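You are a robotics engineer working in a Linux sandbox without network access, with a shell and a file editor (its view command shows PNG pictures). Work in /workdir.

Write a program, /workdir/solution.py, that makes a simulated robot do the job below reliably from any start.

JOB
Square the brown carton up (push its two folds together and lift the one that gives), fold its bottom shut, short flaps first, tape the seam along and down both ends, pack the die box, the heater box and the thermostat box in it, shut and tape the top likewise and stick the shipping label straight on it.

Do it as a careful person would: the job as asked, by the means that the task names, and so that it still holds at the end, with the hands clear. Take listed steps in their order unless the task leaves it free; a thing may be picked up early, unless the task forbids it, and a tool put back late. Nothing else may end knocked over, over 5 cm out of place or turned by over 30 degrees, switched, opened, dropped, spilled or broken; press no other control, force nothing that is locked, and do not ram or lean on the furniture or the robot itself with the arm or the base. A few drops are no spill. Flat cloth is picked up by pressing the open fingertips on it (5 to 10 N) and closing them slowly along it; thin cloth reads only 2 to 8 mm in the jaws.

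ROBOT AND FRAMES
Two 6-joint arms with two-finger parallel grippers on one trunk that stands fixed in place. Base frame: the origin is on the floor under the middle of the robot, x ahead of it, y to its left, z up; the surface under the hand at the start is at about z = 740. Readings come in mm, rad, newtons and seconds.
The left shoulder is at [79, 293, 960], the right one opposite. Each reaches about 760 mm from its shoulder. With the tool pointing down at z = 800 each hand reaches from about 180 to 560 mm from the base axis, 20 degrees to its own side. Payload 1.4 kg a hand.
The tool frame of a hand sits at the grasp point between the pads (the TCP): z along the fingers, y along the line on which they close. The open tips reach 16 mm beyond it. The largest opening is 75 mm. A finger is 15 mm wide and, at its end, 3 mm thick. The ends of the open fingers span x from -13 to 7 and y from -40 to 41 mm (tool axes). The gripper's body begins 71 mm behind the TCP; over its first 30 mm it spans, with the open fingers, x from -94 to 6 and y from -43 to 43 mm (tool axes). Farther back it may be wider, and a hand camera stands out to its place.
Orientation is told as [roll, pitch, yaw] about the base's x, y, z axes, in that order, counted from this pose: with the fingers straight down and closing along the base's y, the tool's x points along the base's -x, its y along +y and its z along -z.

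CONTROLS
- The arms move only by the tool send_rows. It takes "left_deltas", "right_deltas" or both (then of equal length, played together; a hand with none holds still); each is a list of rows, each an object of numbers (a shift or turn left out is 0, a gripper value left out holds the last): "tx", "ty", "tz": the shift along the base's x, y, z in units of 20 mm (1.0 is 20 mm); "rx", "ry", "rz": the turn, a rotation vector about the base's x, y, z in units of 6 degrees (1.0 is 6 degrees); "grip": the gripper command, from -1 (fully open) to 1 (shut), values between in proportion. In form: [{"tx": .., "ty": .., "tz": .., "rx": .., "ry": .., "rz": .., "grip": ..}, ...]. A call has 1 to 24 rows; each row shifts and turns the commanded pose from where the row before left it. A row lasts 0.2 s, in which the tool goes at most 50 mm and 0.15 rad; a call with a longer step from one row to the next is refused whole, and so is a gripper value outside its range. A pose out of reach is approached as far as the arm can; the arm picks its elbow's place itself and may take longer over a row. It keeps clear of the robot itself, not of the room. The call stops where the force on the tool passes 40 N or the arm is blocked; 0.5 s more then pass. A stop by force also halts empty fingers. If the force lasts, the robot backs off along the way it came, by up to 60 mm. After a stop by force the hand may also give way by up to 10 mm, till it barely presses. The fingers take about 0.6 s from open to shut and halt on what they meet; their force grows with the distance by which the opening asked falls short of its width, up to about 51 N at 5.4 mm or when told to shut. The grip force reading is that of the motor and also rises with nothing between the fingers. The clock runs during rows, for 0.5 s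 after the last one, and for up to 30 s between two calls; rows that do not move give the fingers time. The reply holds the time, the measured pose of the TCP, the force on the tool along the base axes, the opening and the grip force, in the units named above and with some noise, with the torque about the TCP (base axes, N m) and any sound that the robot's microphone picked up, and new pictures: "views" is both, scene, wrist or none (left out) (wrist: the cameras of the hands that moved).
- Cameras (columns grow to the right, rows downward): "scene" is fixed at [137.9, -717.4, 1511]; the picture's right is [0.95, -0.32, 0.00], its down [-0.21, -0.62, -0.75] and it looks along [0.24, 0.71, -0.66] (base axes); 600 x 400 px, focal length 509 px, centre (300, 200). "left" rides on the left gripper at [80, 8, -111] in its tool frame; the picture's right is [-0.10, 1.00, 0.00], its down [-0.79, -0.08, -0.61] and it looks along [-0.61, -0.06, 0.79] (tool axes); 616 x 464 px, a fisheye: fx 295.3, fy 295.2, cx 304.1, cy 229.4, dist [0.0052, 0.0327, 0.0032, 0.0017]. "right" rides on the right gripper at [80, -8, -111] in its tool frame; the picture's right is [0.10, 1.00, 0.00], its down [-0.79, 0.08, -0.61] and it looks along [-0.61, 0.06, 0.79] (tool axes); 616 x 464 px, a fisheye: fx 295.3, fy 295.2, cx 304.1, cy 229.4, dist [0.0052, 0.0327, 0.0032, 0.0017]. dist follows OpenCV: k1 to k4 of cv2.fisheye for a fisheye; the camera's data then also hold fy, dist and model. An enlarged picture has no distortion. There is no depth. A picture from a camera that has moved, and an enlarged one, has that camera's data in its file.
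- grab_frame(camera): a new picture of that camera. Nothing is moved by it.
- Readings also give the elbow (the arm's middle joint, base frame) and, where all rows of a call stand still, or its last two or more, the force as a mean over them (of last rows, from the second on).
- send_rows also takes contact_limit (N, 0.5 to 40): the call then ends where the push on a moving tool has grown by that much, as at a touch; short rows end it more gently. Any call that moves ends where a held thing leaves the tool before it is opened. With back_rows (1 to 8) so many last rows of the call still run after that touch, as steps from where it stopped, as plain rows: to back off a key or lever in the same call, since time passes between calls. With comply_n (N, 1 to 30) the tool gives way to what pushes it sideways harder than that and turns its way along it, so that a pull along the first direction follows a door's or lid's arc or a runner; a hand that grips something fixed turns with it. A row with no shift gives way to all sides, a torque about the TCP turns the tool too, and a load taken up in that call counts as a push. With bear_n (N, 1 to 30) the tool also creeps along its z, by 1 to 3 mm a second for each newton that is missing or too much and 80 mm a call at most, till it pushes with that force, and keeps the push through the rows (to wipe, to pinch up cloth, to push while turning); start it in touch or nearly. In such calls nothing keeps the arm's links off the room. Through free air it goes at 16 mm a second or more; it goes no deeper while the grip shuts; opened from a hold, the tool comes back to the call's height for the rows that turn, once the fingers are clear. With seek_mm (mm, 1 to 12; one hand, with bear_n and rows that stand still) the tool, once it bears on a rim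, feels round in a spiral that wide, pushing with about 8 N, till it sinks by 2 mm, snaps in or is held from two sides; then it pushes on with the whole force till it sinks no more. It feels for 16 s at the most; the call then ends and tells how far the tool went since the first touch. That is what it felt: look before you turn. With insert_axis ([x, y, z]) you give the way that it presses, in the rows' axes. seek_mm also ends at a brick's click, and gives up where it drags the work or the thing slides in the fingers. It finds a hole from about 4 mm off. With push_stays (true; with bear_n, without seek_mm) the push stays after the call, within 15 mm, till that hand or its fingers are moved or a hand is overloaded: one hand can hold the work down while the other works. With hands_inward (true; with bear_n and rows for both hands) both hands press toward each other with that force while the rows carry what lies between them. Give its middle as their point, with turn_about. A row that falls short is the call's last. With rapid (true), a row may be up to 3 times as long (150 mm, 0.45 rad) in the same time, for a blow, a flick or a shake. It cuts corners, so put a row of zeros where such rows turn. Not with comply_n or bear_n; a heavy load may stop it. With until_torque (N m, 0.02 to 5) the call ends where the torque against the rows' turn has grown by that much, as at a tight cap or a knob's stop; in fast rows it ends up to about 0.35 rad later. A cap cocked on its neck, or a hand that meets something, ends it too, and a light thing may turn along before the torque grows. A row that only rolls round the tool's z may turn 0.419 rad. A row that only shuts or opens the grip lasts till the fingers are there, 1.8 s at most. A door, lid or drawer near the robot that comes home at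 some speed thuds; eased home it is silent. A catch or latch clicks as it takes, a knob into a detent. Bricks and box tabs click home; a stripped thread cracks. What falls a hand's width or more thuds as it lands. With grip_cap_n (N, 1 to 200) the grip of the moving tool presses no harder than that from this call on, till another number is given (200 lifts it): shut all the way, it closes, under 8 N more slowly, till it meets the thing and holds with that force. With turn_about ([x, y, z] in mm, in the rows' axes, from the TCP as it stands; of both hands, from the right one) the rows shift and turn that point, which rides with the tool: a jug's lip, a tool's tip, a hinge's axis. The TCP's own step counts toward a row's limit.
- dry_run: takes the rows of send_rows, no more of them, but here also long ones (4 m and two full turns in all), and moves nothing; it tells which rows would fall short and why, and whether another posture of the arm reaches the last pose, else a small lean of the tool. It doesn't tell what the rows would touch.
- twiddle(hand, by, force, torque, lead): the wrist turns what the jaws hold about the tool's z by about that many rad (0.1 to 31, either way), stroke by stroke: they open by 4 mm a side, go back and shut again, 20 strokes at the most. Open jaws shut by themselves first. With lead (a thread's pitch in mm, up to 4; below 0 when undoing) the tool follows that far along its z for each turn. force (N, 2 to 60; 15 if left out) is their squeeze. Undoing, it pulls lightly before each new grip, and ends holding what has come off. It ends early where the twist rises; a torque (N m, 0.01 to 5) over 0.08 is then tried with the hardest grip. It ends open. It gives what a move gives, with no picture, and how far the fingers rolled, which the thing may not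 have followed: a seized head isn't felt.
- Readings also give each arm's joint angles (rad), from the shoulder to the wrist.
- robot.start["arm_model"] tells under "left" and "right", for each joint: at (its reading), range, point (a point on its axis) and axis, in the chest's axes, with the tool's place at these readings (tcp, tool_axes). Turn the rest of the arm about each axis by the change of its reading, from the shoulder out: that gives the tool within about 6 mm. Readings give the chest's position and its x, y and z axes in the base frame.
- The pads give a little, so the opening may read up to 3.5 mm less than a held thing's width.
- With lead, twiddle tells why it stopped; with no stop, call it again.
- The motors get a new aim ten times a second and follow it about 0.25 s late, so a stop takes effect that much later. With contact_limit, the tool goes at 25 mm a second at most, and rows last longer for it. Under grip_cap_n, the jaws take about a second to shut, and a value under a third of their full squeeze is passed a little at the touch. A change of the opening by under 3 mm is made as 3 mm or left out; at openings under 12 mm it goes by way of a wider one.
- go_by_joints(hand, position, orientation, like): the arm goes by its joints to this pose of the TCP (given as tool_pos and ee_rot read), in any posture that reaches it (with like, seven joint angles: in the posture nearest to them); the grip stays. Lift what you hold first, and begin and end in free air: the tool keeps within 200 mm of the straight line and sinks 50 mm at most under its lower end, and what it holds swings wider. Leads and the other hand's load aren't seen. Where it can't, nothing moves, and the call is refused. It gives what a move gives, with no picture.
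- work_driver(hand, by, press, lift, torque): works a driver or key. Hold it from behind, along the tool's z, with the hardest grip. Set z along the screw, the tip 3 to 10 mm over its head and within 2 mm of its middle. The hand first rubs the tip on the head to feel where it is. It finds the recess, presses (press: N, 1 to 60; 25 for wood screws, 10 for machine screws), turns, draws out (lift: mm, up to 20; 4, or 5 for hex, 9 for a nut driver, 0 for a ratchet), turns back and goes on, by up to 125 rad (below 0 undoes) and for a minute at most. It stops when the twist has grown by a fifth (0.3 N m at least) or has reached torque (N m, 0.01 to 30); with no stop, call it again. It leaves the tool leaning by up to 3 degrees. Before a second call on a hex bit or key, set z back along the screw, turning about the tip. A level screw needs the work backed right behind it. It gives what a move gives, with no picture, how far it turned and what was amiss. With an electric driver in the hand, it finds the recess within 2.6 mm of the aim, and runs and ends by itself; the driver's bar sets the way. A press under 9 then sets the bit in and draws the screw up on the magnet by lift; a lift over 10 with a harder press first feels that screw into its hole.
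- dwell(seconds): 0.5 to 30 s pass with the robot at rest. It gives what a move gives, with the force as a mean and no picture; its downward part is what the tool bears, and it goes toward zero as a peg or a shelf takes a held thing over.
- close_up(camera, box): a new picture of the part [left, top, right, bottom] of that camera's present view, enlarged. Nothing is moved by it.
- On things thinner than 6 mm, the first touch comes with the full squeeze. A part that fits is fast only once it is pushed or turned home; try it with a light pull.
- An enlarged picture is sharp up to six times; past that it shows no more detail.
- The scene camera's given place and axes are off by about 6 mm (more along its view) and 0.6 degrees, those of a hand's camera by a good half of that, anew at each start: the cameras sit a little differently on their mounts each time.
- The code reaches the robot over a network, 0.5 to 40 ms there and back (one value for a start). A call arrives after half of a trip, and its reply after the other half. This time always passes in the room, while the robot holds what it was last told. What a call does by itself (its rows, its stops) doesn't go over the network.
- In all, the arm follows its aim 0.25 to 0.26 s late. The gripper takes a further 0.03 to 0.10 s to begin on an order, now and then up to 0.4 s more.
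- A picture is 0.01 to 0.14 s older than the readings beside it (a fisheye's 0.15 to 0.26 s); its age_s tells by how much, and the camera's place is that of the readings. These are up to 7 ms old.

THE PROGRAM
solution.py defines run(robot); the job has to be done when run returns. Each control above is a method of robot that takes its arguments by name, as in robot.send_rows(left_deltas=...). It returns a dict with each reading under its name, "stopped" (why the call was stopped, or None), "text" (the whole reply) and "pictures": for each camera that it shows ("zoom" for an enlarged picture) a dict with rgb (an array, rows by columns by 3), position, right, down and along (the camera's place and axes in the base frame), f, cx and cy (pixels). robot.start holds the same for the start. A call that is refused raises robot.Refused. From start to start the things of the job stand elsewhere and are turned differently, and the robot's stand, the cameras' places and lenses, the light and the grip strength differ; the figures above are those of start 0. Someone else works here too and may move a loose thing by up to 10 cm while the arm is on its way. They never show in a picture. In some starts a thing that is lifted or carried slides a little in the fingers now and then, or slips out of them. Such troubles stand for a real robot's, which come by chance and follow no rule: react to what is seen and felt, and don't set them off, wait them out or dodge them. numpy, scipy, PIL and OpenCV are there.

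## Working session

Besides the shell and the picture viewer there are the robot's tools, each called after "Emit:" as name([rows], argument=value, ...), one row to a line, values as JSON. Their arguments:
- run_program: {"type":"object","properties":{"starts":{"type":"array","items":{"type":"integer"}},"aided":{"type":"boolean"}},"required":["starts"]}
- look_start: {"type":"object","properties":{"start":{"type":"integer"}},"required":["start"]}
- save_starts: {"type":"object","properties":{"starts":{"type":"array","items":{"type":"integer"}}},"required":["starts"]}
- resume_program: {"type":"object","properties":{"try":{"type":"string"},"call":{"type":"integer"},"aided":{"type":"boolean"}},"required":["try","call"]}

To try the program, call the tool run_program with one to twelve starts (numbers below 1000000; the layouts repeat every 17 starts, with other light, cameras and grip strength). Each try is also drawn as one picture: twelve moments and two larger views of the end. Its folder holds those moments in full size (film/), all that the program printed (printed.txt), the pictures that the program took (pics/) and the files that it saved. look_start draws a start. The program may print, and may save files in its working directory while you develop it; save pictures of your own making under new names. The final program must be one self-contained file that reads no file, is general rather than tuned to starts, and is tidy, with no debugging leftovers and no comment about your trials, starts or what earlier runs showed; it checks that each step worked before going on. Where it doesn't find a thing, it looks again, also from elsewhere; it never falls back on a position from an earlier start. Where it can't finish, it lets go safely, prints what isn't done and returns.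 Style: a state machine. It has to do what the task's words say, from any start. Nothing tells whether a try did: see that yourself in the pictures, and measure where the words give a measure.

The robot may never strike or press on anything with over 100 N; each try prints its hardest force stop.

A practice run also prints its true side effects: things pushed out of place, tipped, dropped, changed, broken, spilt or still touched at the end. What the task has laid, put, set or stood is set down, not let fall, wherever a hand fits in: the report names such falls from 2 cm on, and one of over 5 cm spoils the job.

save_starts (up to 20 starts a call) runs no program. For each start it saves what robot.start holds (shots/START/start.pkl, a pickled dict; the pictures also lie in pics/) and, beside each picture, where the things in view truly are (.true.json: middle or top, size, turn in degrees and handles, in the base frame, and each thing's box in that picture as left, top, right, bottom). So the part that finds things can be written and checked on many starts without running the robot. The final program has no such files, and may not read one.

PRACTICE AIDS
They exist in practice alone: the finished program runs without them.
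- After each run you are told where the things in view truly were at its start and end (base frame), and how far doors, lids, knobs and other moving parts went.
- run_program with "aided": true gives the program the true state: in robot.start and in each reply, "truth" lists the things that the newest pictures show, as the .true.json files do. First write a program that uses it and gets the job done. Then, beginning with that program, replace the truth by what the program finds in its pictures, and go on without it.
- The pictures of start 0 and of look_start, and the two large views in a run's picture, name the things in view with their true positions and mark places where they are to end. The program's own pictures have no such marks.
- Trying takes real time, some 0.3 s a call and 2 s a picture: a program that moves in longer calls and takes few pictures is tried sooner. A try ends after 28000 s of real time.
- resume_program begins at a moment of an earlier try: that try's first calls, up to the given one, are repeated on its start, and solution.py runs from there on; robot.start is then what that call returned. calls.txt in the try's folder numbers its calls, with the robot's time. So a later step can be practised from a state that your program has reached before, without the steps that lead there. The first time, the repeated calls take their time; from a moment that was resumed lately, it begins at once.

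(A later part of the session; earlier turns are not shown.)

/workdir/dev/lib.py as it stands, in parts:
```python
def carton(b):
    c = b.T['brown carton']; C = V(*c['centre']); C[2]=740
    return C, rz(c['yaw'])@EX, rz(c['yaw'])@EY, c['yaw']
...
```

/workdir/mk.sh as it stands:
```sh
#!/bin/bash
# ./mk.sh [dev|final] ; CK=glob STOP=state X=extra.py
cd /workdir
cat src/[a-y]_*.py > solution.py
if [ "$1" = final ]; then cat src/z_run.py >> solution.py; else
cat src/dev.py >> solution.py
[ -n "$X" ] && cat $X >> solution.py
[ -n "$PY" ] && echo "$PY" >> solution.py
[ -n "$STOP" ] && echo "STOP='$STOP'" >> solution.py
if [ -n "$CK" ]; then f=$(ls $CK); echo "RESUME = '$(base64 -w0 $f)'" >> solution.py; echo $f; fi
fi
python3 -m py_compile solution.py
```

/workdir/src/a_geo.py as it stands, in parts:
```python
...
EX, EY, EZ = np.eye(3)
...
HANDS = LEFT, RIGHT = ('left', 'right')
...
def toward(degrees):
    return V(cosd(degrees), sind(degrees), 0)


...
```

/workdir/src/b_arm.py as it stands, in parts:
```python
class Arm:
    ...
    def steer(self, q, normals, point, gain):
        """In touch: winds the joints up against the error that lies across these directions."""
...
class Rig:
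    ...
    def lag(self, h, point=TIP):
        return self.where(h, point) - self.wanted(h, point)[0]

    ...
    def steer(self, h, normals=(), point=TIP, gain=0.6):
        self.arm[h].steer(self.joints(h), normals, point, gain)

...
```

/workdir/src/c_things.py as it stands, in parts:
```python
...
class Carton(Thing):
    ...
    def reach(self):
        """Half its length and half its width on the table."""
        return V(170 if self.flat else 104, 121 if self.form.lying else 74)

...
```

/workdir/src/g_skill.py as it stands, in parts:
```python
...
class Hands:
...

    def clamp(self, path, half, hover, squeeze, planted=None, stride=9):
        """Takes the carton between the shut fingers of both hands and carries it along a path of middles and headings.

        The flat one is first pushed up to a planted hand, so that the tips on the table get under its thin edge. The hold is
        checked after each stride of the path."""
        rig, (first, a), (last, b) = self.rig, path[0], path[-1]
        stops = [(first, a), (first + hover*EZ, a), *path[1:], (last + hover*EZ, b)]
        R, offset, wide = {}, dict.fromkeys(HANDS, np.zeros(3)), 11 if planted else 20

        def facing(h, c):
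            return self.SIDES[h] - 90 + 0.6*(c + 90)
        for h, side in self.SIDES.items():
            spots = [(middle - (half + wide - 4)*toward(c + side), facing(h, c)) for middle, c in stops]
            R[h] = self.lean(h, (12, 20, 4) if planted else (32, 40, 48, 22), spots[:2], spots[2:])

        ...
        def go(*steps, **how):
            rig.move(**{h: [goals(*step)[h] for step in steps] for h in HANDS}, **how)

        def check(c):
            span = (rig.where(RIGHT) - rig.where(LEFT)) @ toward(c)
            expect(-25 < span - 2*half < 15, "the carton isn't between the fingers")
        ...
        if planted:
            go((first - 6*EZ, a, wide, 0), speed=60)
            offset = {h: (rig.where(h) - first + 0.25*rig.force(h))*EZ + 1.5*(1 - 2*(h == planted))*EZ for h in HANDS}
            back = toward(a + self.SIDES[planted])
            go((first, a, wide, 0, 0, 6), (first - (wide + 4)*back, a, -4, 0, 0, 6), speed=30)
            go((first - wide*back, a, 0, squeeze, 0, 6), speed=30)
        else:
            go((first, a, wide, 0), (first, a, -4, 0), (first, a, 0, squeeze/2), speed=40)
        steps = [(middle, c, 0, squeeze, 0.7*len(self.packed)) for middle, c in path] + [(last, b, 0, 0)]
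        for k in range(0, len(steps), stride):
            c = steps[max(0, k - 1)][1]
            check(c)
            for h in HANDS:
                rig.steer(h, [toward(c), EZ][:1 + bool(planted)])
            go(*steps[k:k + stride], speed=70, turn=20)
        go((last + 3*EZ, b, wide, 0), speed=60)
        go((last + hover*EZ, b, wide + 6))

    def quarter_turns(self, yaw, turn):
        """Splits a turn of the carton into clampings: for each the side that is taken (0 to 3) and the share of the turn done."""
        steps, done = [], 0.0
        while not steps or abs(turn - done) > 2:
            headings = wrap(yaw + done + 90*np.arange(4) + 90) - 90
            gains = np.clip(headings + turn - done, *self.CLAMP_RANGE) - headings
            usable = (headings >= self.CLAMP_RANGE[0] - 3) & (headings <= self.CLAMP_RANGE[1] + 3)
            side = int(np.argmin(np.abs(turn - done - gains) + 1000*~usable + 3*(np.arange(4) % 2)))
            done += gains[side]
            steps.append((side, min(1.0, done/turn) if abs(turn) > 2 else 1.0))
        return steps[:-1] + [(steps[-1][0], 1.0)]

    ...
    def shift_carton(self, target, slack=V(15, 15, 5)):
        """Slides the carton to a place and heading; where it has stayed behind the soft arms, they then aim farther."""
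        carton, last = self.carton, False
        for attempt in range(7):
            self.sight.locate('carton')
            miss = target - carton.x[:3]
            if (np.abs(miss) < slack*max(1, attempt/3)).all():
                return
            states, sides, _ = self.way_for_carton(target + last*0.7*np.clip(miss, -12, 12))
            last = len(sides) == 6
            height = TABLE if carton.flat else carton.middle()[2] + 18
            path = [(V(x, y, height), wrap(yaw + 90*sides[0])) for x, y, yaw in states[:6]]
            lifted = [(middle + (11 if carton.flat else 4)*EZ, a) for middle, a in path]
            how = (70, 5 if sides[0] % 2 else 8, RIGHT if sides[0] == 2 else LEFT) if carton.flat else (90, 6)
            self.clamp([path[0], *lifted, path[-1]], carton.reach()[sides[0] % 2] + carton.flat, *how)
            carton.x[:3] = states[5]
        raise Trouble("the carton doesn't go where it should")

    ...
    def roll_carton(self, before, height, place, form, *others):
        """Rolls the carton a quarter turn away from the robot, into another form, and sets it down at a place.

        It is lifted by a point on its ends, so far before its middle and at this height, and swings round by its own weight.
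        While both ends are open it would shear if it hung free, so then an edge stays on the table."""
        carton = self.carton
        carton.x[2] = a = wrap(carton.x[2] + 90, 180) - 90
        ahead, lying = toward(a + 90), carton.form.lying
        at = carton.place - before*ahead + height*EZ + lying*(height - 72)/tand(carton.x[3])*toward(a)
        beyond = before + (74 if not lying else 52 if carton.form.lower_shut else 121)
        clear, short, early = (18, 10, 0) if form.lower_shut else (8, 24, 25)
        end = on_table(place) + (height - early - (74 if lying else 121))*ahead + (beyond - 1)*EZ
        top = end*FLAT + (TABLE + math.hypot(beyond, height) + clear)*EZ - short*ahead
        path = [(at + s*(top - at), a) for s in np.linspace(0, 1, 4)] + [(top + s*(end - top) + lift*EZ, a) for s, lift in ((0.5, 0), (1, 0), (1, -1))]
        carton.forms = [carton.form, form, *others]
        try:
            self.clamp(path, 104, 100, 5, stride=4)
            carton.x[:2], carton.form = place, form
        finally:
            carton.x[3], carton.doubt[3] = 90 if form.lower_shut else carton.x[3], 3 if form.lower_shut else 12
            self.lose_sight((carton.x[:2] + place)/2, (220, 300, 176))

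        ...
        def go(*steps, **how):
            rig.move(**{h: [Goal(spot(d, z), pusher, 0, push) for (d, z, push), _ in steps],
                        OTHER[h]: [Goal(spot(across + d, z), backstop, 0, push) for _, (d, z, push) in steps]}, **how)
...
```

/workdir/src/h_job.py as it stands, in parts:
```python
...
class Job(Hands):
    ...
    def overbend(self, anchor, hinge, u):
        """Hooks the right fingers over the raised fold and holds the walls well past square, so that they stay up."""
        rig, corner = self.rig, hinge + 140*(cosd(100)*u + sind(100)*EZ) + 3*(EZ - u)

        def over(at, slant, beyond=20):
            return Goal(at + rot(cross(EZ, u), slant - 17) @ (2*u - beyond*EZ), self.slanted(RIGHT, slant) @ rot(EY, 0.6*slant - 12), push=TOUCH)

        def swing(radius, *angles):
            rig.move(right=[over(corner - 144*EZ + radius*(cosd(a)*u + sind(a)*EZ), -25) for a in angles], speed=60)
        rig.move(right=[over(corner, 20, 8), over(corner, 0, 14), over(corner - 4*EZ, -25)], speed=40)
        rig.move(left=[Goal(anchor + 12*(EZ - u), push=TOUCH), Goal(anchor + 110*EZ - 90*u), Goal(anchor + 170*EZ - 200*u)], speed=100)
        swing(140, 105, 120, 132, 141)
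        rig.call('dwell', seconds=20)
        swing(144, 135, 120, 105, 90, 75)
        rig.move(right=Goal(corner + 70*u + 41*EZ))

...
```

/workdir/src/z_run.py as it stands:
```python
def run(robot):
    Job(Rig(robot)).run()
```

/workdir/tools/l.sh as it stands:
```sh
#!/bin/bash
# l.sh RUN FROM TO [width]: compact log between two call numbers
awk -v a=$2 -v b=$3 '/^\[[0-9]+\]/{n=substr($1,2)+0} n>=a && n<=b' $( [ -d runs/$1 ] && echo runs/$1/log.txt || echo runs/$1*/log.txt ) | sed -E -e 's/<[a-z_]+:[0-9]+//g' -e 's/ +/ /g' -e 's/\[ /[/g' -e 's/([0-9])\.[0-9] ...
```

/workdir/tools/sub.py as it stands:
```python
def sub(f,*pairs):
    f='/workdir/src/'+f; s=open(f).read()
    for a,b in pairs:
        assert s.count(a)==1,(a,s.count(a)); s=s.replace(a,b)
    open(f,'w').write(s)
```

```bash
cd /workdir && grep -B3 -A9 -E "overbend:[0-9]+.* \| l " runs/089_start16/log.txt | head -16 | sed -E 's/<[a-z_]+:[0-9]+//g; s/ +/ /g; s/([0-9])\.[0-9]+/\1/g; s/\. / /g; s/\.\]/]/g' | cut -c1-170; echo; grep -B1 -A5 -E "overbend:[0-9]+.* \| l " runs/085_start16/log.txt | head -7 | sed -E 's/<[a-z_]+:[0-9]+//g; s/ +/ /g; s/([0-9])\.[0-9]+/\1/g; s/\. / /g; s/\.\]/]/g' | cut -c1-170
```

```text
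[113] t178 lift_fold:1859 | l [328 -37 742] e[-0 1 0] r1 F[ 0 -3 2] g0 | r [ 367 -250 886] e[ 0 -1 1] r0 F[ 3 -4 1] g0
[114] t180 lift_fold:1859 | l [328 -35 741] e[-0 3 -0] r1 F[ 0 1 10] g0 | r [ 362 -212 885] e[1 0 1] r1 F[ 4 -2 1] g0
[115] t183 overbend:1871 | r [ 365 -232 888] e[ 1 -7 18] r2 F[-1 -1 4] g0
[116] t187 overbend:1872 | l [297 160 915] e[-0 0 2 ] r0 F[ 0 -1 -2] g0
[117] t190 swing:1870 | r [ 348 -118 820] e[ 1 -2 2] r1 F[-1 -2 1] g0
[119] t215 swing:1870 | r [ 369 -259 871] e[1 1 3] r1 F[3 2 0] g0
[120] t216 overbend:1876 | r [ 372 -278 931] e[1 0 3] r1 F[-0 0 -2] g0
=== square_up call 120 t216
[121] pic#27 scene C[344,-39,742]y-83t0 lw=30
 LOCATE carton x=[ 347 -100 -83 30 0 0 0 0] err=[-4 -1 -0]
[122] t220 touch_folds:1819 | l [325 72 807] e[-0 0 -2] r1 F[1 2 2] g0 | r [ 369 -276 873] e[-1 -1 -2] r1 F[-4 2 -0] g0
[123] pic#28 left C[344,-39,742]y-83t0 lw=30
[124] pic#29 right C[344,-39,742]y-83t0 lw=30

[95] t140 overbend:1817 | r [ 381 -227 886] e[ 2 -7 16] r3 F[-2 0 10] g0
[96] t144 overbend:1818 | l [370 167 911] e[-1 -1 -0] r1 F[ 0 -0 -2] g0
[97] t148 swing:1816 | r [ 383 -136 847] e[ 4 -25 29] r8 F[-5 -6 12] g0
[99] t172 swing:1816 | r [ 384 -264 885] e[ 4 -6 17 ] r2 F[0 1 5] g0
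[100] t174 overbend:1822 | r [ 382 -274 933] e[2 1 4] r1 F[-1 0 -2] g0
=== square_up call 100 t174
[101] pic#26 scene C[387,-137,742]y-90t0 lw=81
```

```bash
cd /workdir && cat > /tmp/e.py <<'EOF'
exec(open('tools/sub.py').read())
sub('h_job.py',
('''over(corner, 0, 14), over(corner - 4*EZ, -25)], speed=40)''','''over(corner - 3*u, 0, 14), over(corner - 12*u - 6*EZ, -25)], speed=40)'''))
EOF
python3 /tmp/e.py && PY="MAXT=6" ./mk.sh && tar czf bak/src_093.tgz src
```

```text
(no output)
```

Emit:
run_program(starts=[9,15,16,2], aided=true)

```text
start 9: the program ran to its end; ended at 1223 s after 775 calls; force stops 0; side effects: none; picture: runs/093_start9/film.png
truly, at the start (base frame, mm): brown carton middle [420.0, -150.0, 742.0], turned -98.0 degrees; die box middle [254.0, 74.0, 760.0], turned -20.0 degrees; brown carton inside top [376.0, -144.0, 813.0], turned -98.0 degrees; heater box middle [304.0, 228.0, 758.0], turned -44.0 degrees; thermostat box middle [379.0, 88.0, 759.0], turned 90.0 degrees; shipping label middle [468.0, 97.0, 815.0], turned -101.0 degrees; brown carton back bottom flap middle [315.0, -277.0, 751.0], turned to 0.0 degrees (shut 90.0, open 0.0); brown carton front bottom flap middle [335.0, -138.0, 742.0], turned to 0.0 degrees (shut 90.0, open 0.0); brown carton back wall middle [400.0, -289.0, 751.0], turned to 178.0 degrees (shut 90.0, open 0.0); brown carton left bottom flap middle [343.0, -109.0, 748.0], turned to 0.0 degrees (shut 90.0, open 0.0); brown carton left wall middle [424.0, -120.0, 748.0], turned to 2.0 degrees (shut 90.0, open 0.0); label feeder middle [494.0, 92.0, 777.0], turned -101.0 degrees; brown carton back top flap middle [486.0, -301.0, 751.0], turned to 0.0 degrees (shut 90.0, open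 0.0); brown carton front top flap middle [506.0, -162.0, 742.0], turned to 0.0 degrees (shut 90.0, open 0.0); brown carton left top flap middle [506.0, -132.0, 748.0], turned to 0.0 degrees (shut 90.0, open 0.0); leaflet middle [692.0, -260.0, 873.0], turned -84.0 degrees
truly, at the end (base frame, mm): brown carton middle [455.0, -92.0, 792.0], turned -67.0 degrees; shipping label middle [361.0, -137.0, 845.0], turned -159.0 degrees; red tape gun middle [396.0, -538.0, 769.0], turned 29.0 degrees; label feeder middle [494.0, 92.0, 777.0], turned -102.0 degrees; brown carton left top flap middle [363.0, -60.0, 839.0], turned to 89.9 degrees (shut 90.0, open 0.0); brown carton left wall middle [349.0, -27.0, 792.0], turned to 89.1 degrees (shut 90.0, open 0.0); brown carton front top flap middle [422.0, -106.0, 843.0], turned to 90.2 degrees (shut 90.0, open 0.0); brown carton right wall middle [429.0, -215.0, 792.0], turned to 89.1 degrees (shut 90.0, open 0.0); brown carton back top flap middle [356.0, -136.0, 843.0], turned to 89.9 degrees (shut 90.0, open 0.0); brown carton right top flap middle [415.0, -182.0, 839.0], turned to 89.9 degrees (shut 90.0, open 0.0); brown carton back wall middle [323.0, -150.0, 792.0], turned to 90.9 degrees (shut 90.0, open 0.0)
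truly, parts that move: brown carton back bottom flap turns from 90 (shut) to 0 (open) degrees: 0 at the start, 0 to 90.4 on the way, 90 at the end; brown carton front bottom flap turns from 90 (shut) to 0 (open) degrees: 0 at the start, 0 to 90.4 on the way, 90 at the end; brown carton back wall turns from 90 (shut) to 0 (open) degrees: 178 at the start, 45 to 178 on the way, 90.9 at the end; brown carton left bottom flap turns from 90 (shut) to 0 (open) degrees: 0 at the start, 0 to 142.3 on the way, 89.7 at the end; brown carton left wall turns from 90 (shut) to 0 (open) degrees: 2 at the start, 2 to 135 on the way, 89.1 at the end; brown carton back top flap turns from 90 (shut) to 0 (open) degrees: 0 at the start, -3.3 to 90.3 on the way, 89.9 at the end; brown carton front top flap turns from 90 (shut) to 0 (open) degrees: 0 at the start, -1.7 to 90.4 on the way, 90.2 at the end; brown carton left top flap turns from 90 (shut) to 0 (open) degrees: 0 at the start, 0 to 138.5 on the way, 89.9 at the end
square up: the carton doesn't open
The job is done.
calls 775 t 1223

start 15: the program ran to its end; ended at 1915 s after 1239 calls; force stops 0; side effects: none; picture: runs/093_start15/film.png
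truly, at the start (base frame, mm): brown carton middle [337.0, -79.0, 742.0], turned -123.0 degrees; die box middle [240.0, 128.0, 760.0], turned -69.0 degrees; brown carton inside top [300.0, -55.0, 813.0], turned -123.0 degrees; heater box middle [310.0, 338.0, 758.0], turned 105.0 degrees; thermostat box middle [362.0, 154.0, 759.0], turned 119.0 degrees; shipping label middle [481.0, 168.0, 815.0], turned -89.0 degrees; brown carton left bottom flap middle [284.0, -9.0, 748.0], turned to 0.0 degrees (shut 90.0, open 0.0); brown carton front bottom flap middle [265.0, -32.0, 742.0], turned to 0.0 degrees (shut 90.0, open 0.0); brown carton left wall middle [353.0, -54.0, 748.0], turned to 2.0 degrees (shut 90.0, open 0.0); brown carton back bottom flap middle [188.0, -149.0, 751.0], turned to 0.0 degrees (shut 90.0, open 0.0); brown carton back wall middle [261.0, -196.0, 751.0], turned to 178.0 degrees (shut 90.0, open 0.0); brown carton left top flap middle [422.0, -99.0, 748.0], turned to 0.0 degrees (shut 90.0, open 0.0); brown carton front top flap middle [409.0, -126.0, 742.0], turned to 0.0 degrees (shut 90.0, open 0.0); brown carton right wall middle [244.0, -222.0, 744.0], turned to 2.0 degrees (shut 90.0, open 0.0); brown carton back top flap middle [333.0, -243.0, 751.0], turned to 0.0 degrees (shut 90.0, open 0.0); brown carton right top flap middle [313.0, -266.0, 744.0], turned to -0.0 degrees (shut 90.0, open 0.0)
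truly, at the end (base frame, mm): brown carton middle [438.0, -64.0, 793.0], turned -37.0 degrees; shipping label middle [481.0, 168.0, 815.0], turned -89.0 degrees; brown carton front top flap middle [417.0, -93.0, 843.0], turned to 89.9 degrees (shut 90.0, open 0.0); brown carton back top flap middle [375.0, -151.0, 843.0], turned to 90.0 degrees (shut 90.0, open 0.0); brown carton back wall middle [353.0, -180.0, 792.0], turned to 90.6 degrees (shut 90.0, open 0.0); brown carton right top flap middle [449.0, -162.0, 839.0], turned to 89.7 degrees (shut 90.0, open 0.0); brown carton left top flap middle [343.0, -82.0, 839.0], turned to 89.7 degrees (shut 90.0, open 0.0); brown carton left wall middle [314.0, -61.0, 792.0], turned to 89.4 degrees (shut 90.0, open 0.0); brown carton right wall middle [477.0, -183.0, 792.0], turned to 89.4 degrees (shut 90.0, open 0.0); brown carton back bottom flap middle [375.0, -151.0, 742.0], turned to 89.9 degrees (shut 90.0, open 0.0); leaflet middle [700.0, -55.0, 873.0], turned -92.0 degrees; label feeder middle [507.0, 168.0, 777.0], turned -89.0 degrees; red tape gun middle [390.0, -501.0, 769.0], turned 38.0 degrees
truly, parts that move: brown carton left bottom flap turns from 90 (shut) to 0 (open) degrees: 0 at the start, 0 to 141.3 on the way, 89.7 at the end; brown carton front bottom flap turns from 90 (shut) to 0 (open) degrees: 0 at the start, 0 to 90.4 on the way, 89.9 at the end; brown carton left wall turns from 90 (shut) to 0 (open) degrees: 2 at the start, 2 to 135 on the way, 89.4 at the end; brown carton back bottom flap turns from 90 (shut) to 0 (open) degrees: 0 at the start, 0 to 90.3 on the way, 89.9 at the end; brown carton back wall turns from 90 (shut) to 0 (open) degrees: 178 at the start, 45 to 178 on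 the way, 90.6 at the end; brown carton left top flap turns from 90 (shut) to 0 (open) degrees: 0 at the start, 0 to 138.5 on the way, 89.7 at the end; brown carton front top flap turns from 90 (shut) to 0 (open) degrees: 0 at the start, -1.9 to 90.3 on the way, 89.9 at the end; brown carton right wall turns from 90 (shut) to 0 (open) degrees: 2 at the start, 2 to 135 on the way, 89.4 at the end
tape end: the carton doesn't go where it should
peel label: the carton doesn't go where it should
peel label: the carton doesn't go where it should
peel label: the carton doesn't go where it should
peel label: the carton doesn't go where it should
peel label: the carton doesn't go where it should
Not done: stick the label on straight, put the tape gun back
calls 1239 t 1915

start 16: the program ran to its end; ended at 1317 s after 820 calls; force stops 0; side effects: none; picture: runs/093_start16/film.png
truly, at the start (base frame, mm): brown carton middle [350.0, -191.0, 742.0], turned -90.0 degrees; die box middle [265.0, 36.0, 760.0], turned 179.0 degrees; brown carton inside top [306.0, -191.0, 813.0], turned -90.0 degrees; heater box middle [318.0, 165.0, 758.0], turned -80.0 degrees; thermostat box middle [375.0, -19.0, 759.0], turned -168.0 degrees; shipping label middle [455.0, 161.0, 815.0], turned -82.0 degrees; brown carton left bottom flap middle [268.0, -161.0, 748.0], turned to 0.0 degrees (shut 90.0, open 0.0); brown carton left wall middle [350.0, -161.0, 748.0], turned to 2.0 degrees (shut 90.0, open 0.0); brown carton front bottom flap middle [264.0, -191.0, 742.0], turned to 0.0 degrees (shut 90.0, open 0.0); label feeder middle [480.0, 165.0, 777.0], turned -82.0 degrees; brown carton left top flap middle [433.0, -160.0, 748.0], turned to 0.0 degrees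 (shut 90.0, open 0.0); brown carton front top flap middle [437.0, -190.0, 742.0], turned to 0.0 degrees (shut 90.0, open 0.0); brown carton back bottom flap middle [265.0, -331.0, 751.0], turned to 0.0 degrees (shut 90.0, open 0.0); brown carton back wall middle [351.0, -331.0, 751.0], turned to 178.0 degrees (shut 90.0, open 0.0); brown carton right bottom flap middle [269.0, -361.0, 744.0], turned to -0.0 degrees (shut 90.0, open 0.0); brown carton right wall middle [351.0, -361.0, 744.0], turned to 2.0 degrees (shut 90.0, open 0.0)
truly, at the end (base frame, mm): brown carton middle [458.0, -90.0, 792.0], turned -65.0 degrees; shipping label middle [368.0, -137.0, 845.0], turned -157.0 degrees; label feeder middle [480.0, 165.0, 777.0], turned -82.0 degrees; brown carton left top flap middle [366.0, -60.0, 839.0], turned to 89.8 degrees (shut 90.0, open 0.0); brown carton left wall middle [351.0, -28.0, 792.0], turned to 89.1 degrees (shut 90.0, open 0.0); brown carton front top flap middle [426.0, -105.0, 843.0], turned to 90.1 degrees (shut 90.0, open 0.0); brown carton back top flap middle [361.0, -136.0, 843.0], turned to 90.1 degrees (shut 90.0, open 0.0); leaflet middle [633.0, -262.0, 873.0], turned -88.0 degrees; brown carton right top flap middle [421.0, -181.0, 839.0], turned to 89.8 degrees (shut 90.0, open 0.0); red tape gun middle [321.0, -562.0, 769.0], turned 25.0 degrees; brown carton right wall middle [436.0, -213.0, 792.0], turned to 89.1 degrees (shut 90.0, open 0.0)
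truly, parts that move: brown carton left bottom flap turns from 90 (shut) to 0 (open) degrees: 0 at the start, 0 to 141.6 on the way, 89.7 at the end; brown carton left wall turns from 90 (shut) to 0 (open) degrees: 2 at the start, 2 to 135 on the way, 89.1 at the end; brown carton front bottom flap turns from 90 (shut) to 0 (open) degrees: 0 at the start, 0 to 90.4 on the way, 90 at the end; brown carton left top flap turns from 90 (shut) to 0 (open) degrees: 0 at the start, 0 to 138.5 on the way, 89.8 at the end; brown carton front top flap turns from 90 (shut) to 0 (open) degrees: 0 at the start, -2.2 to 90.4 on the way, 90.1 at the end; brown carton back bottom flap turns from 90 (shut) to 0 (open) degrees: 0 at the start, 0 to 90.4 on the way, 90 at the end; brown carton back wall turns from 90 (shut) to 0 (open) degrees: 178 at the start, 45 to 178 on the way, 90.9 at the end; brown carton right bottom flap turns from 90 (shut) to 0 (open) degrees: -0 at the start, -0 to 140 on the way, 89.7 at the end
The job is done.
calls 820 t 1317

start 2: the program ran to its end; ended at 1209 s after 759 calls; force stops 0; side effects: none; picture: runs/093_start2/film.png
truly, at the start (base frame, mm): brown carton middle [430.0, -14.0, 742.0], turned -98.0 degrees; die box middle [592.0, 103.0, 760.0], turned -47.0 degrees; brown carton inside top [386.0, -8.0, 813.0], turned -98.0 degrees; heater box middle [343.0, 170.0, 758.0], turned -16.0 degrees; thermostat box middle [296.0, 374.0, 759.0], turned -28.0 degrees; shipping label middle [463.0, 330.0, 815.0], turned -116.0 degrees; red tape gun middle [392.0, -423.0, 769.0], turned 6.0 degrees; label feeder middle [486.0, 319.0, 777.0], turned -116.0 degrees; brown carton left bottom flap middle [353.0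, 26.0, 748.0], turned to 0.0 degrees (shut 90.0, open 0.0); brown carton left wall middle [434.0, 16.0, 748.0], turned to 2.0 degrees (shut 90.0, open 0.0); brown carton front bottom flap middle [345.0, -3.0, 742.0], turned to 0.0 degrees (shut 90.0, open 0.0); brown carton right bottom flap middle [326.0, -172.0, 744.0], turned to -0.0 degrees (shut 90.0, open 0.0); brown carton right wall middle [408.0, -183.0, 744.0], turned to 2.0 degrees (shut 90.0, open 0.0); brown carton back bottom flap middle [327.0, -142.0, 751.0], turned to 0.0 degrees (shut 90.0, open 0.0); brown carton left top flap middle [516.0, 5.0, 748.0], turned to 0.0 degrees (shut 90.0, open 0.0); brown carton back wall middle [412.0, -153.0, 751.0], turned to 178.0 degrees (shut 90.0, open 0.0)
truly, at the end (base frame, mm): brown carton middle [476.0, -123.0, 792.0], turned -90.0 degrees; shipping label middle [380.0, -128.0, 845.0], turned 177.0 degrees; red tape gun middle [398.0, -424.0, 769.0], turned 6.0 degrees; label feeder middle [486.0, 319.0, 777.0], turned -116.0 degrees
truly, parts that move: brown carton left bottom flap turns from 90 (shut) to 0 (open) degrees: 0 at the start, 0 to 141.2 on the way, 89.7 at the end; brown carton left wall turns from 90 (shut) to 0 (open) degrees: 2 at the start, 2 to 135 on the way, 89.3 at the end; brown carton front bottom flap turns from 90 (shut) to 0 (open) degrees: 0 at the start, -0.1 to 90.4 on the way, 90 at the end; brown carton right bottom flap turns from 90 (shut) to 0 (open) degrees: -0 at the start, -0 to 139.2 on the way, 89.7 at the end; brown carton right wall turns from 90 (shut) to 0 (open) degrees: 2 at the start, 2 to 135 on the way, 89.3 at the end; brown carton back bottom flap turns from 90 (shut) to 0 (open) degrees: 0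 at the start, -0.5 to 90.1 on the way, 90 at the end; brown carton left top flap turns from 90 (shut) to 0 (open) degrees: 0 at the start, 0 to 138.3 on the way, 90 at the end; brown carton back wall turns from 90 (shut) to 0 (open) degrees: 178 at the start, 45 to 178 on the way, 90.7 at the end
The job is done.
calls 759 t 1209
```

```bash
cd /workdir; grep -n -E "^===|TROUBLE" runs/093_start15/log.txt | cut -c1-110 | sed -n '22,60p'
```

```text
513:=== pack call 408 t667
549:=== find_box call 439 t724
556:=== pack call 443 t729
596:=== find_box call 477 t786
604:=== pack call 482 t792
630:=== find_box call 504 t825
631:=== fold_short_flap call 504 t825
657:=== fold_short_flap call 525 t860
670:=== crease_short_flaps call 535 t876
681:=== fold_long_flap call 544 t912
708:=== fold_long_flap call 566 t950
736:=== tape_end call 589 t990
800:=== check_tape call 639 t1067
805:=== tape_end call 641 t1070
897:TROUBLE the carton doesn't go where it should ['tape_end:1964', 'shift_carton:1367']
898:=== tape_end call 719 t1182
1043:=== check_tape call 838 t1354
1048:=== peel_label call 840 t1356
1145:TROUBLE the carton doesn't go where it should ['peel_label:2139', 'turn_carton:1372', 'shift_carton:1367'
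1146:=== peel_label call 921 t1466
1244:TROUBLE the carton doesn't go where it should ['peel_label:2139', 'turn_carton:1372', 'shift_carton:1367'
1245:=== peel_label call 1003 t1579
1340:TROUBLE the carton doesn't go where it should ['peel_label:2139', 'turn_carton:1372', 'shift_carton:1367'
1341:=== peel_label call 1082 t1692
1436:TROUBLE the carton doesn't go where it should ['peel_label:2139', 'turn_carton:1372', 'shift_carton:1367'
1437:=== peel_label call 1161 t1804
1531:TROUBLE the carton doesn't go where it should ['peel_label:2139', 'turn_carton:1372', 'shift_carton:1367'
1532:=== peel_label call 1239 t1915
```

```bash
cd /workdir && tools/l.sh 093_start15 840 921 | grep -v -E "RECHECK|pic#[0-9]+ (left|right)" | cut -c1-170 | sed 's/ g0//g' | head -64; sed -n 567,578p src/h_job.py
```

```text
[840] pic#201 scene C[434,-71,792]y-38t90 ft=90 kb=90 kt=90 lt=90 lw=89 rt=90
 LOCATE carton x=[392 -126 -218 90 0 0 0 0] err=[1 1 0]
 SHOWS 1
=== peel_label call 840 t1356
[841] pic#202 scene C[434,-71,792]y-38t90 ft=90 kb=90 kt=90 lt=90 lw=89 rt=90
 LOCATE label feeder x=[481 171 -88] err=[0 3 0]
[842] pic#203 scene C[434,-71,792]y-38t90 ft=90 kb=90 kt=90 lt=90 lw=89 rt=90
 LOCATE carton x=[392 -126 -218 90 0 0 0 0] err=[1 1 0]
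[843] t1363 clamp:1294 | l [456 -46 893] e[3 0 -6] r1 F[-4 2 0] | r [329 -204 905] e[-2 1 4] r1 F[2 -1 1]
[847] t1365 clamp:1296 | r [338 -201 811] e[3 0 0] r1 F[-1 0 0]
[848] t1366 clamp:1296 | r [336 -200 811] e[1 0 0] r0 F[1 -1 -1]
[848] t1366 clamp:1296 | l [451 -51 810] e[1 0 0] r0 F[0 0 2] | r [336 -200 811] e[1 0 0] r0 F[1 -1 -1]
[849] t1368 clamp:1304 | l [438 -67 808] e[1 0 -2] r0 F[4 0 -1] | r [345 -185 809] e[-2 0 -1] r0 F[0 -1 -3]
[850] t1371 clamp:1311 | l [446 -68 808] e[1 7 -1] r1 F[-3 3 1] | r [338 -178 808] e[3 -3 -1] r1 F[0 -1 2]
[851] t1372 clamp:1312 | l [461 -62 816] e[1 0 3] r0 F[-4 2 0] | r [319 -186 815] e[0 2 2] r1 F[3 1 -1]
[852] t1373 clamp:1313 | l [466 -59 902] e[2 0 1] r1 F[-2 1 -2] | r [317 -190 903] e[2 2 2] r1 F[0 0 -2]
[853] t1376 make_way:728<shift_car | r [417 -143 1065] e[0 0 -1] r1 F[1 0 -1]
[854] pic#206 scene C[435,-68,792]y-38t90 fb=90 ft=90 kb=90 kt=90 lb=90 lt=90 lw=89 rt=90
 LOCATE carton x=[394 -124 -217 90 0 0 0 0] err=[1 1 0]
[855] t1379 clamp:1294 | l [455 -45 896] e[1 0 -4] r0 F[4 -3 0] | r [331 -205 899] e[-2 0 -1] r1 F[0 1 1]
[859] t1381 clamp:1296 | r [340 -199 811] e[2 1 1] r1 F[-1 0 1]
[860] t1382 clamp:1296 | r [336 -199 809] e[-1 0 0] r0 F[-3 0 0]
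[860] t1382 clamp:1296 | l [450 -49 811] e[0 0 1 ] r0 F[0 1 1] | r [336 -199 809] e[-1 0 0] r0 F[-3 0 0]
[861] t1384 clamp:1304 | l [440 -66 812] e[1 0 2] r1 F[3 1 0] | r [349 -185 809] e[0 -1 -1] r1 F[0 -2 -2]
[862] t1387 clamp:1311 | l [446 -68 808] e[0 7 -2 ] r1 F[-2 2 1] | r [340 -177 807] e[4 -2 -2] r2 F[0 -2 1]
[863] t1388 clamp:1312 | l [460 -60 814] e[0 1 1] r0 F[-4 2 0] | r [321 -185 815] e[0 2 2] r0 F[2 1 -2]
[864] t1389 clamp:1313 | l [466 -59 903] e[1 0 2] r1 F[-1 1 -2] | r [320 -190 903] e[3 1 2] r1 F[0 1 -2]
[865] t1391 make_way:728<shift_car | r [416 -142 1066] e[0 0 -1 ] r0 F[0 0 -1]
[866] pic#209 scene C[434,-66,792]y-36t90 fb=90 ft=90 kb=90 kt=90 lb=90 lt=90 lw=89 rt=90
 LOCATE carton x=[394 -123 -215 91 0 0 0 0] err=[1 1 1 ]
[867] t1394 clamp:1294 | l [453 -40 897] e[1 0 -2] r0 F[4 -2 0] | r [337 -206 899] e[0 -1 -1] r1 F[0 1 1]
[871] t1397 clamp:1296 | r [344 -200 810] e[3 0 0] r1 F[-2 -1 1]
[872] t1398 clamp:1296 | r [341 -200 810] e[0 0 0] r0 F[1 1 -1]
[872] t1398 clamp:1296 | l [448 -46 812] e[0 0 1] r0 F[0 0 1] | r [341 -200 810] e[0 0 0] r0 F[1 1 -1]
[873] t1400 clamp:1304 | l [437 -62 812] e[1 0 1] r1 F[2 1 1] | r [353 -185 810] e[0 -1 0] r1 F[1 -2 -1]
[874] t1402 clamp:1311 | l [447 -67 808] e[2 7 -2] r1 F[-2 1 0] | r [343 -176 811] e[7 -2 0] r2 F[0 0 2]
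[875] t1404 clamp:1312 | l [461 -60 814] e[0 1 1] r0 F[-4 2 0] | r [321 -184 816] e[0 2 2] r1 F[2 1 -2]
[876] t1405 clamp:1313 | l [466 -58 904] e[1 -1 4 ] r1 F[-1 1 -3] | r [319 -189 903] e[3 1 3] r1 F[0 0 -2]
[877] t1407 make_way:728<shift_car | r [417 -143 1067] e[1 0 0] r0 F[0 -1 0]
[878] pic#212 scene C[437,-67,792]y-37t90 fb=90 ft=90 kb=90 kt=90 lb=90 lt=90 lw=89 rt=90
 LOCATE carton x=[396 -123 -216 91 0 0 0 0] err=[2 1 0]
[879] t1410 clamp:1294 | l [456 -42 895] e[0 0 -4] r0 F[3 -2 1] | r [334 -205 898] e[-2 -1 -1] r1 F[0 1 0]
[883] t1413 clamp:1296 | r [341 -198 810] e[1 0 0] r1 F[-2 -1 1]
[884] t1414 clamp:1296 | l [453 -49 812] e[1 -1 1] r1 F[0 0 1]
[884] t1414 clamp:1296 | l [453 -49 812] e[1 -1 1] r1 F[0 0 1] | r [342 -198 810] e[1 0 0 ] r1 F[-1 0 0]
[885] t1416 clamp:1304 | l [440 -63 810] e[0 0 0] r0 F[3 1 -1] | r [352 -184 810] e[0 -1 0] r1 F[-1 0 -3]
[886] t1418 clamp:1311 | l [445 -65 807] e[-1 9 -3] r1 F[-2 3 0] | r [342 -177 809] e[5 -3 -1 ] r2 F[1 -1 1]
[887] t1420 clamp:1312 | l [461 -59 814] e[0 2 0] r1 F[-3 2 0] | r [322 -185 815] e[0 1 2] r0 F[2 2 -1]
[888] t1421 clamp:1313 | l [466 -57 901] e[0 0 0] r0 F[-2 0 0] | r [321 -190 903] e[3 0 3] r1 F[0 2 -2]
[889] t1423 make_way:728<shift_car | r [417 -141 1066] e[0 1 0] r0 F[0 -1 -1]
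[890] pic#215 scene C[435,-64,792]y-34t90 fb=90 ft=90 kb=90 kt=90 lb=90 lt=90 lw=89 rt=90
 LOCATE carton x=[396 -122 -214 91 0 0 0 0] err=[1 1 0]
[891] t1426 clamp:1294 | l [453 -39 897] e[1 0 -3] r0 F[3 -2 0] | r [339 -206 900] e[-2 0 0] r1 F[-1 0 1]
[894] t1428 clamp:1296 | l [447 -42 811] e[0 1 1] r0 F[1 1 1] | r [341 -201 809] e[-2 0 0] r1 F[0 -1 2]
[895] t1430 clamp:1304 | l [439 -61 812] e[1 0 2] r0 F[2 1 1] | r [356 -185 810] e[0 -1 0] r1 F[1 -1 -1]
[896] t1432 clamp:1311 | l [449 -66 809] e[2 7 -1] r1 F[-2 2 2] | r [347 -177 811] e[10 -3 1] r3 F[-1 -2 2]
[897] t1434 clamp:1312 | l [461 -59 813] e[0 2 0] r0 F[-5 1 0] | r [322 -184 815] e[0 2 2] r1 F[2 2 -1]
[898] t1435 clamp:1313 | l [466 -56 902] e[0 0 1] r0 F[0 -1 -2] | r [319 -189 902] e[1 1 1] r1 F[0 1 -2]
[899] t1437 make_way:728<shift_car | r [418 -142 1068] e[1 0 1] r1 F[0 -1 -1]
[900] pic#218 scene C[439,-66,792]y-37t90 fb=90 ft=90 kb=90 kt=90 lb=90 lt=90 lw=89 rt=90
 LOCATE carton x=[398 -122 -217 91 0 0 0 0] err=[2 1 0]
[901] t1440 clamp:1294 | l [460 -42 898] e[2 0 -2 ] r0 F[4 -2 1] | r [337 -203 898] e[-1 0 -1] r1 F[1 1 1]
[905] t1443 clamp:1296 | r [345 -197 811] e[3 0 0] r1 F[0 0 2]
[906] t1444 clamp:1296 | r [343 -198 811] e[0 0 0] r0 F[0 -1 1]
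        return Goal(feeder.place - (47 + back)*along + (75 + up)*EZ, jaws(along, pitch, *self.label_hold), **how)

    def label_place(self):
        """The middle of the label on the carton, beside the seam as on the leaflet, and the way along it."""
        along = toward(wrap(self.carton.x[2] + 75, 180) - 75)
        return self.carton.top + 27*cross(along, EZ), along

    def laying(self, slope, back=0, up=0, off=0, **how):
        """The jaws while the label's far end lies on the carton, and the rest of it slopes up to them."""
        middle, along = self.label_place()
        return Goal(middle + off + (57 - back)*along - 101*(cosd(slope)*along - sind(slope)*EZ) + up*EZ, jaws(along, 32, *self.label_hold), **how)
```

```bash
cd /workdir && tools/l.sh 093_start15 589 840 | grep -E "LOCATE carton|===|TROUBLE" | cut -c1-60 | tr '\n' ';' | sed 's/ LOCATE carton x=//g; s/ 0 0 0 0//g; s/err=[^;]*//g'; echo; for s in 9 16 2; do echo S$s; awk '/=== tape_end/{n++} n>=3' runs/093_start$s/log.txt | grep -E "LOCATE carton|===|TROUBLE" | sed -E 's/ +/ /g; s/([0-9])\.[0-9]*/\1/g' | cut -c1-60 | tr '\n' ';' | sed 's/ LOCATE carton x=//g; s/ -*0 -*0 -*0 -*0//g; s/err=[^;]*//g'; echo; done; sed -n 380,497p src/h_job.py
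```

```text
=== tape_end call 589 t990;[390 -123 -49 90] ;=== check_tape call 639 t1067;[390 -123 -48 90] ;=== tape_end call 641 t1070;[390 -123 -48 90] ;[395 -128 -136 90] ;[398 -131 -214 91] ;[391 -124 -217 91] ;[390 -124 -214 91] ;[390 -124 -216 91] ;[390 -123 -214 91] ;TROUBLE the carton doesn't go where it should ['tape_end:196;=== tape_end call 719 t1182;[390 -125 -216 91] ;[389 -124 -215 91] ;[390 -125 -217 91] ;[390 -124 -212 91] ;[391 -124 -217 91] ;[389 -123 -213 91] ;[391 -126 -218 91] ;=== check_tape call 838 t1354;[392 -126 -218 90] ;=== peel_label call 840 t1356;
S9
=== tape_end call 573 t923;[ 393 -126 -47 91] ;=== check_tape call 626 t1001;[ 393 -125 -47 90] ;=== tape_end call 628 t1003;[ 394 -126 -47 90] ;[ 395 -129 -139 91] ;[ 394 -128 -223 90] ;=== check_tape call 703 t1118;[ 394 -128 -223 90] ;=== peel_label call 705 t1120;[ 395 -128 -223 90] ;[ 388 -122 -247 90] ;=== lay_label call 729 t1158;[ 388 -122 -247 90] ;=== check_label call 749 t1190;[ 387 -121 -247 90] ;=== return_gun call 751 t1193;=== return_gun call 773 t1221;=== withdraw call 774 t1221;
S16
=== tape_end call 575 t949;[ 395 -124 -46 92] ;=== check_tape call 627 t1028;[ 395 -124 -46 92] ;=== tape_end call 629 t1031;[ 395 -124 -46 92] ;[ 398 -128 -139 88] ;[ 396 -130 -217 92] ;[ 388 -122 -218 92] ;[ 388 -120 -216 92] ;[ 389 -121 -218 92] ;=== check_tape call 736 t1192;[ 389 -121 -218 92] ;=== peel_label call 738 t1194;[ 389 -121 -218 92] ;[ 393 -121 -219 92] ;[ 389 -121 -246 92] ;=== lay_label call 776 t1250;[ 388 -121 -246 92] ;=== check_label call 798 t1284;[ 388 -121 -246 92] ;=== return_gun call 800 t1288;=== return_gun call 816 t1310;=== withdraw call 818 t1312;
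S2
=== tape_end call 560 t909;[ 406 -126 -48 91] ;=== check_tape call 612 t986;[ 406 -126 -48 91] ;=== tape_end call 614 t989;[ 406 -126 -48 91] ;[ 408 -128 -141 90] ;[ 409 -126 -227 91] ;=== check_tape call 689 t1103;[ 409 -126 -227 91] ;=== peel_label call 691 t1106;[ 409 -126 -227 91] ;[ 404 -124 -269 92] ;=== lay_label call 714 t1142;[ 405 -124 -269 92] ;=== check_label call 735 t1174;[ 405 -123 -269 92] ;=== return_gun call 737 t1178;=== return_gun call 755 t1203;=== withdraw call 757 t1205;
        self.done.add('square the carton up')
        return 'find_box' if carton.form.lower_shut else 'fold_short_flap'

    def fold_short_flap(self):
        self.turn_carton(-90)
        self.fold(self.folded, SHORT_FOLD, 55)
        self.folded += 1
        return 'fold_short_flap' if self.folded < 2 else 'crease_short_flaps'

    def crease_short_flaps(self):
        """Holds both well past flat for a while. Then they stay down, and the long flaps don't catch on their edges."""
        rig, carton = self.rig, self.carton
        self.turn_carton(-90)
        creases = {LEFT if inward[1] < 0 else RIGHT: (crease, inward) for crease, inward in map(carton.crease, (0, 1))}
        axes = {h: rz(heading(inward)) @ self.lean(h, (16, 22), [(crease + 47*inward + z*EZ, heading(inward)) for z in (70, -45)], twists=(0,))
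                for h, (crease, inward) in creases.items()}

        def both(*steps, **how):
            rig.move(**{h: [Goal(crease + d*inward + z*EZ, axes[h], 0, force and -force*EZ) for d, z, force in steps]
                        for h, (crease, inward) in creases.items()}, **how)
        self.space.approach(**{h: Goal(crease + 30*inward + 90*EZ, axes[h], 0) for h, (crease, inward) in creases.items()})
        self.sight.recheck('carton', *HANDS)
        both((30, 60, None), settle=3)
        carton.forms = [carton.form, carton.form.folded(85, 0, 1)]
        both((40, 38, 2), (52, 22, 4), (52, 5, 4), (51, -15, 4), (48, -30, 4), (45, -45, 4), speed=70)
        rig.call('dwell', seconds=25)
        both((52, -10, 3), (52, 20, 1), speed=70)
        both((30, 90, None))
        carton.form, carton.forms = carton.forms[1], []
        return 'fold_long_flap'

    def fold_long_flap(self):
        self.turn_carton(-45)
        self.carton.x[2] = wrap(self.carton.x[2] + 45, 180) - 45
        self.fold(self.folded, LONG_FOLD, 48, 'crease_short_flaps' if self.tries > 1 else None)
        self.folded += 1
        if self.folded < 4:
            return 'fold_long_flap'
        self.done.add('shut the top' if self.carton.form.lower_shut else 'fold the bottom shut')
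        return 'tape_end'

    def tape_end(self):
        """Tapes up the far end and along the seam till past its middle; the left hand holds the flaps down at first."""
        rig, carton = self.rig, self.carton
        yaw = -45 - 180*self.taped
        self.shift_carton(V(*self.bench, yaw))
        self.sight.locate('tape gun')
        if self.rate_grips(RIGHT, 'tape gun', [TAPING_GRIP], self.things['tape gun'].x)[0] < 1:
            self.move_gun(self.gun_stand())
            return 'tape_end'
        self.take(RIGHT, 'tape gun', TAPING_GRIP)

        def roller(far, up, push=None, aside=0):
            along, grip = -toward(carton.x[2] + 180*self.taped), self.held[RIGHT][1]
            ahead, back = -cosd(15)*EZ - sind(15)*along, sind(15)*EZ - cosd(15)*along
            return Goal(carton.top + far*along + up*EZ + aside*cross(along, EZ), np.column_stack([ahead, back, cross(ahead, back)]) @ grip.R,
                        push=None if push is None else push[0]*along - push[1]*EZ, point=grip.R.T @ (ROLLER - grip.at))

        def holder(up, push=None):
            along = -toward(carton.x[2] + 180*self.taped)
            return Goal(carton.top + 55*along + up*EZ, frame(-sind(35)*along - cosd(35)*EZ, y=cross(along, EZ)), 70,
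                        None if push is None else -push[0]*along - push[1]*EZ)
        self.space.approach(left=holder(75), right=roller(-150, 55))
        self.sight.recheck('carton', LEFT, 'scene', tolerance=25)
        self.check_grip(RIGHT, TAPE, LEFT)
        along, point = -toward(carton.x[2] + 180*self.taped), roller(0, 0).point
        rig.move(left=holder(50), right=roller(-140, -65), settle=2, speed=100)
        for steps in ((30, 1), (18, 4)), ((9, 6), (2, 8)):
            rig.move(left=[holder(up, (0, force)) for up, force in steps], speed=50)
            rig.steer(LEFT, [EZ])
        top = 2 - self.press(LEFT, -EZ, 13)
        expect(abs(top) < 14, "the long flaps don't go down")
        carton.forms, rig.heard = [carton.form, carton.form._replace(flaps=Form.SHUT)], ''
        rig.move(right=roller(-118, -65, (1, 0)), speed=40)
        wall = -118 + self.press(RIGHT, along, 5, point)
        expect(abs(wall + 116) < 16, "the roller doesn't meet the carton's end")
        for up in (-45, -22, -3):
            rig.move(left=holder(top, (3, 13)), right=roller(wall, up, (5, -1)), speed=30)
            rig.steer(RIGHT, [along], point, 0.3)
            expect(up < -22 or 'rip' in rig.heard, "the tape doesn't take")
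        aside = -4
        rig.move(left=holder(top, (0, 13)), right=[roller(wall, 6, (3, -1)), roller(wall, 18, (0, 0)), roller(wall + 26, 20, None, aside)],
                 speed=40, settle=4)
        rig.move(right=[roller(wall + 27, up, (0.1*force, force), aside) for up, force in ((12, 1), (10, 9))], speed=30)
        for far in (-76, -62, -44, -22, 3, 30):
            rig.move(right=roller(far, 10, (1, 8), aside), speed=35)
            expect(norm(rig.lag(RIGHT, point)) < 32, "the roller doesn't run along the seam")
            aside -= 0.7*(aside + rig.lag(RIGHT, point) @ cross(along, EZ))
            if far == -62:
                rig.move(left=[holder(12, (0, 0)), Goal(holder(25).at + 70*along), Goal(holder(60).at + 130*along)], speed=120)
        rig.move(right=[roller(30, 12, (0, 0), aside), roller(25, 40), roller(-40, 110)], speed=100)
        self.put(RIGHT, self.things['tape gun'].x)
        return 'check_tape'

    def check_tape(self):
        carton = self.carton
        self.stand_aside(*HANDS)
        view, out = self.sight.locate('carton'), toward(carton.x[2] + 180*self.taped)
        seam = [carton.top + far*out + side*cross(EZ, out) for far in range(-5, 101, 5) for side in (-12, 12)]
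        expect(self.sight.shows(view, 'orange', np.array(seam)) > 0.9, "the tape isn't on the seam", 'tape_end')
        self.taped += 1
        carton.form, carton.forms = carton.forms[1], []
        if self.taped < 2:
            return 'tape_end'
        self.done.add('tape the top' if carton.form.lower_shut else 'tape the bottom')
        return 'peel_label' if carton.form.lower_shut else 'tip_over'

    def tip_over(self):
        """Lays the carton on its side, with the taped bottom away from the robot."""
        carton = self.carton
        self.sight.locate('carton')
        if not carton.form.lower_shut:
            self.turn_carton(-90)
            self.roll_carton(45, 116, self.bench, Form(True, True, Form.OPEN), Form(False, True, Form.OPEN))
            self.sight.locate('carton')
            expect(carton.form.lower_shut, "the carton doesn't lie down")
        carton.forms = []
        return 'stand_up'
```

```bash
cd /workdir && cat > /tmp/e.py <<'EOF'
exec(open('tools/sub.py').read())
sub('g_skill.py',
('''    def clamp(self, path, half, hover, squeeze, planted=None, stride=9):
        """Takes the carton between the shut fingers of both hands and carries it along a path of middles and headings.

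        The flat one is first pushed up to a planted hand, so that the tips on the table get under its thin edge. The hold is
        checked after each stride of the path."""
        rig, (first, a), (last, b) = self.rig, path[0], path[-1]
''','''    def clamp(self, strides, half, hover, squeeze, planted=None):
        """Takes the carton between the shut fingers of both hands and carries it along paths of middles and headings.

        The flat one is first pushed up to a planted hand, so that the tips on the table get under its thin edge. Before each
        of these strides the hold is checked, and the arms make up for their lag."""
        rig, path = self.rig, sum(strides, [])
        (first, a), (last, b) = path[0], path[-1]
'''),
('''        steps = [(middle, c, 0, squeeze, 0.7*len(self.packed)) for middle, c in path] + [(last, b, 0, 0)]
        for k in range(0, len(steps), stride):
            c = steps[max(0, k - 1)][1]
            check(c)
            for h in HANDS:
                rig.steer(h, [toward(c), EZ][:1 + bool(planted)])
            go(*steps[k:k + stride], speed=70, turn=20)
''','''        c = a
        for stride in strides:
            check(c)
            for h in HANDS:
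                rig.steer(h, [toward(c), EZ][:1 + bool(planted)])
            steps = [(*stop, 0, squeeze, 0.7*len(self.packed)) for stop in stride]
            go(*steps, *[(last, b, 0, 0)]*(stride is strides[-1]), speed=70, turn=20)
            c = stride[-1][1]
'''),
('''(headings >= self.CLAMP_RANGE[0] - 3) & (headings <= self.CLAMP_RANGE[1] + 3)''','''(headings >= self.CLAMP_RANGE[0] - 8) & (headings <= self.CLAMP_RANGE[1] + 8)'''),
('''            self.clamp([path[0], *lifted, path[-1]], carton.reach()[sides[0] % 2] + carton.flat, *how)
''','''            strides = [path[:1] + lifted, lifted[-1:], [lifted[-1], path[-1]]] if self.packed else [[path[0], *lifted, path[-1]]]
            self.clamp(strides, carton.reach()[sides[0] % 2] + carton.flat, *how)
'''),
('''            self.clamp(path, 104, 100, 5, stride=4)
''','''            self.clamp([path[:4], path[4:]], 104, 100, 5)
'''))
EOF
python3 /tmp/e.py && grep -n "clamp(" src/*.py tools/*.py | grep -v "def " ; CK='runs/093_start15/ck_0641_tape_end*' ./mk.sh
```

```text
src/g_skill.py:155:            self.clamp(strides, carton.reach()[sides[0] % 2] + carton.flat, *how)
src/g_skill.py:180:            self.clamp([path[:4], path[4:]], 104, 100, 5)
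runs/093_start15/ck_0641_tape_end.pkl
```

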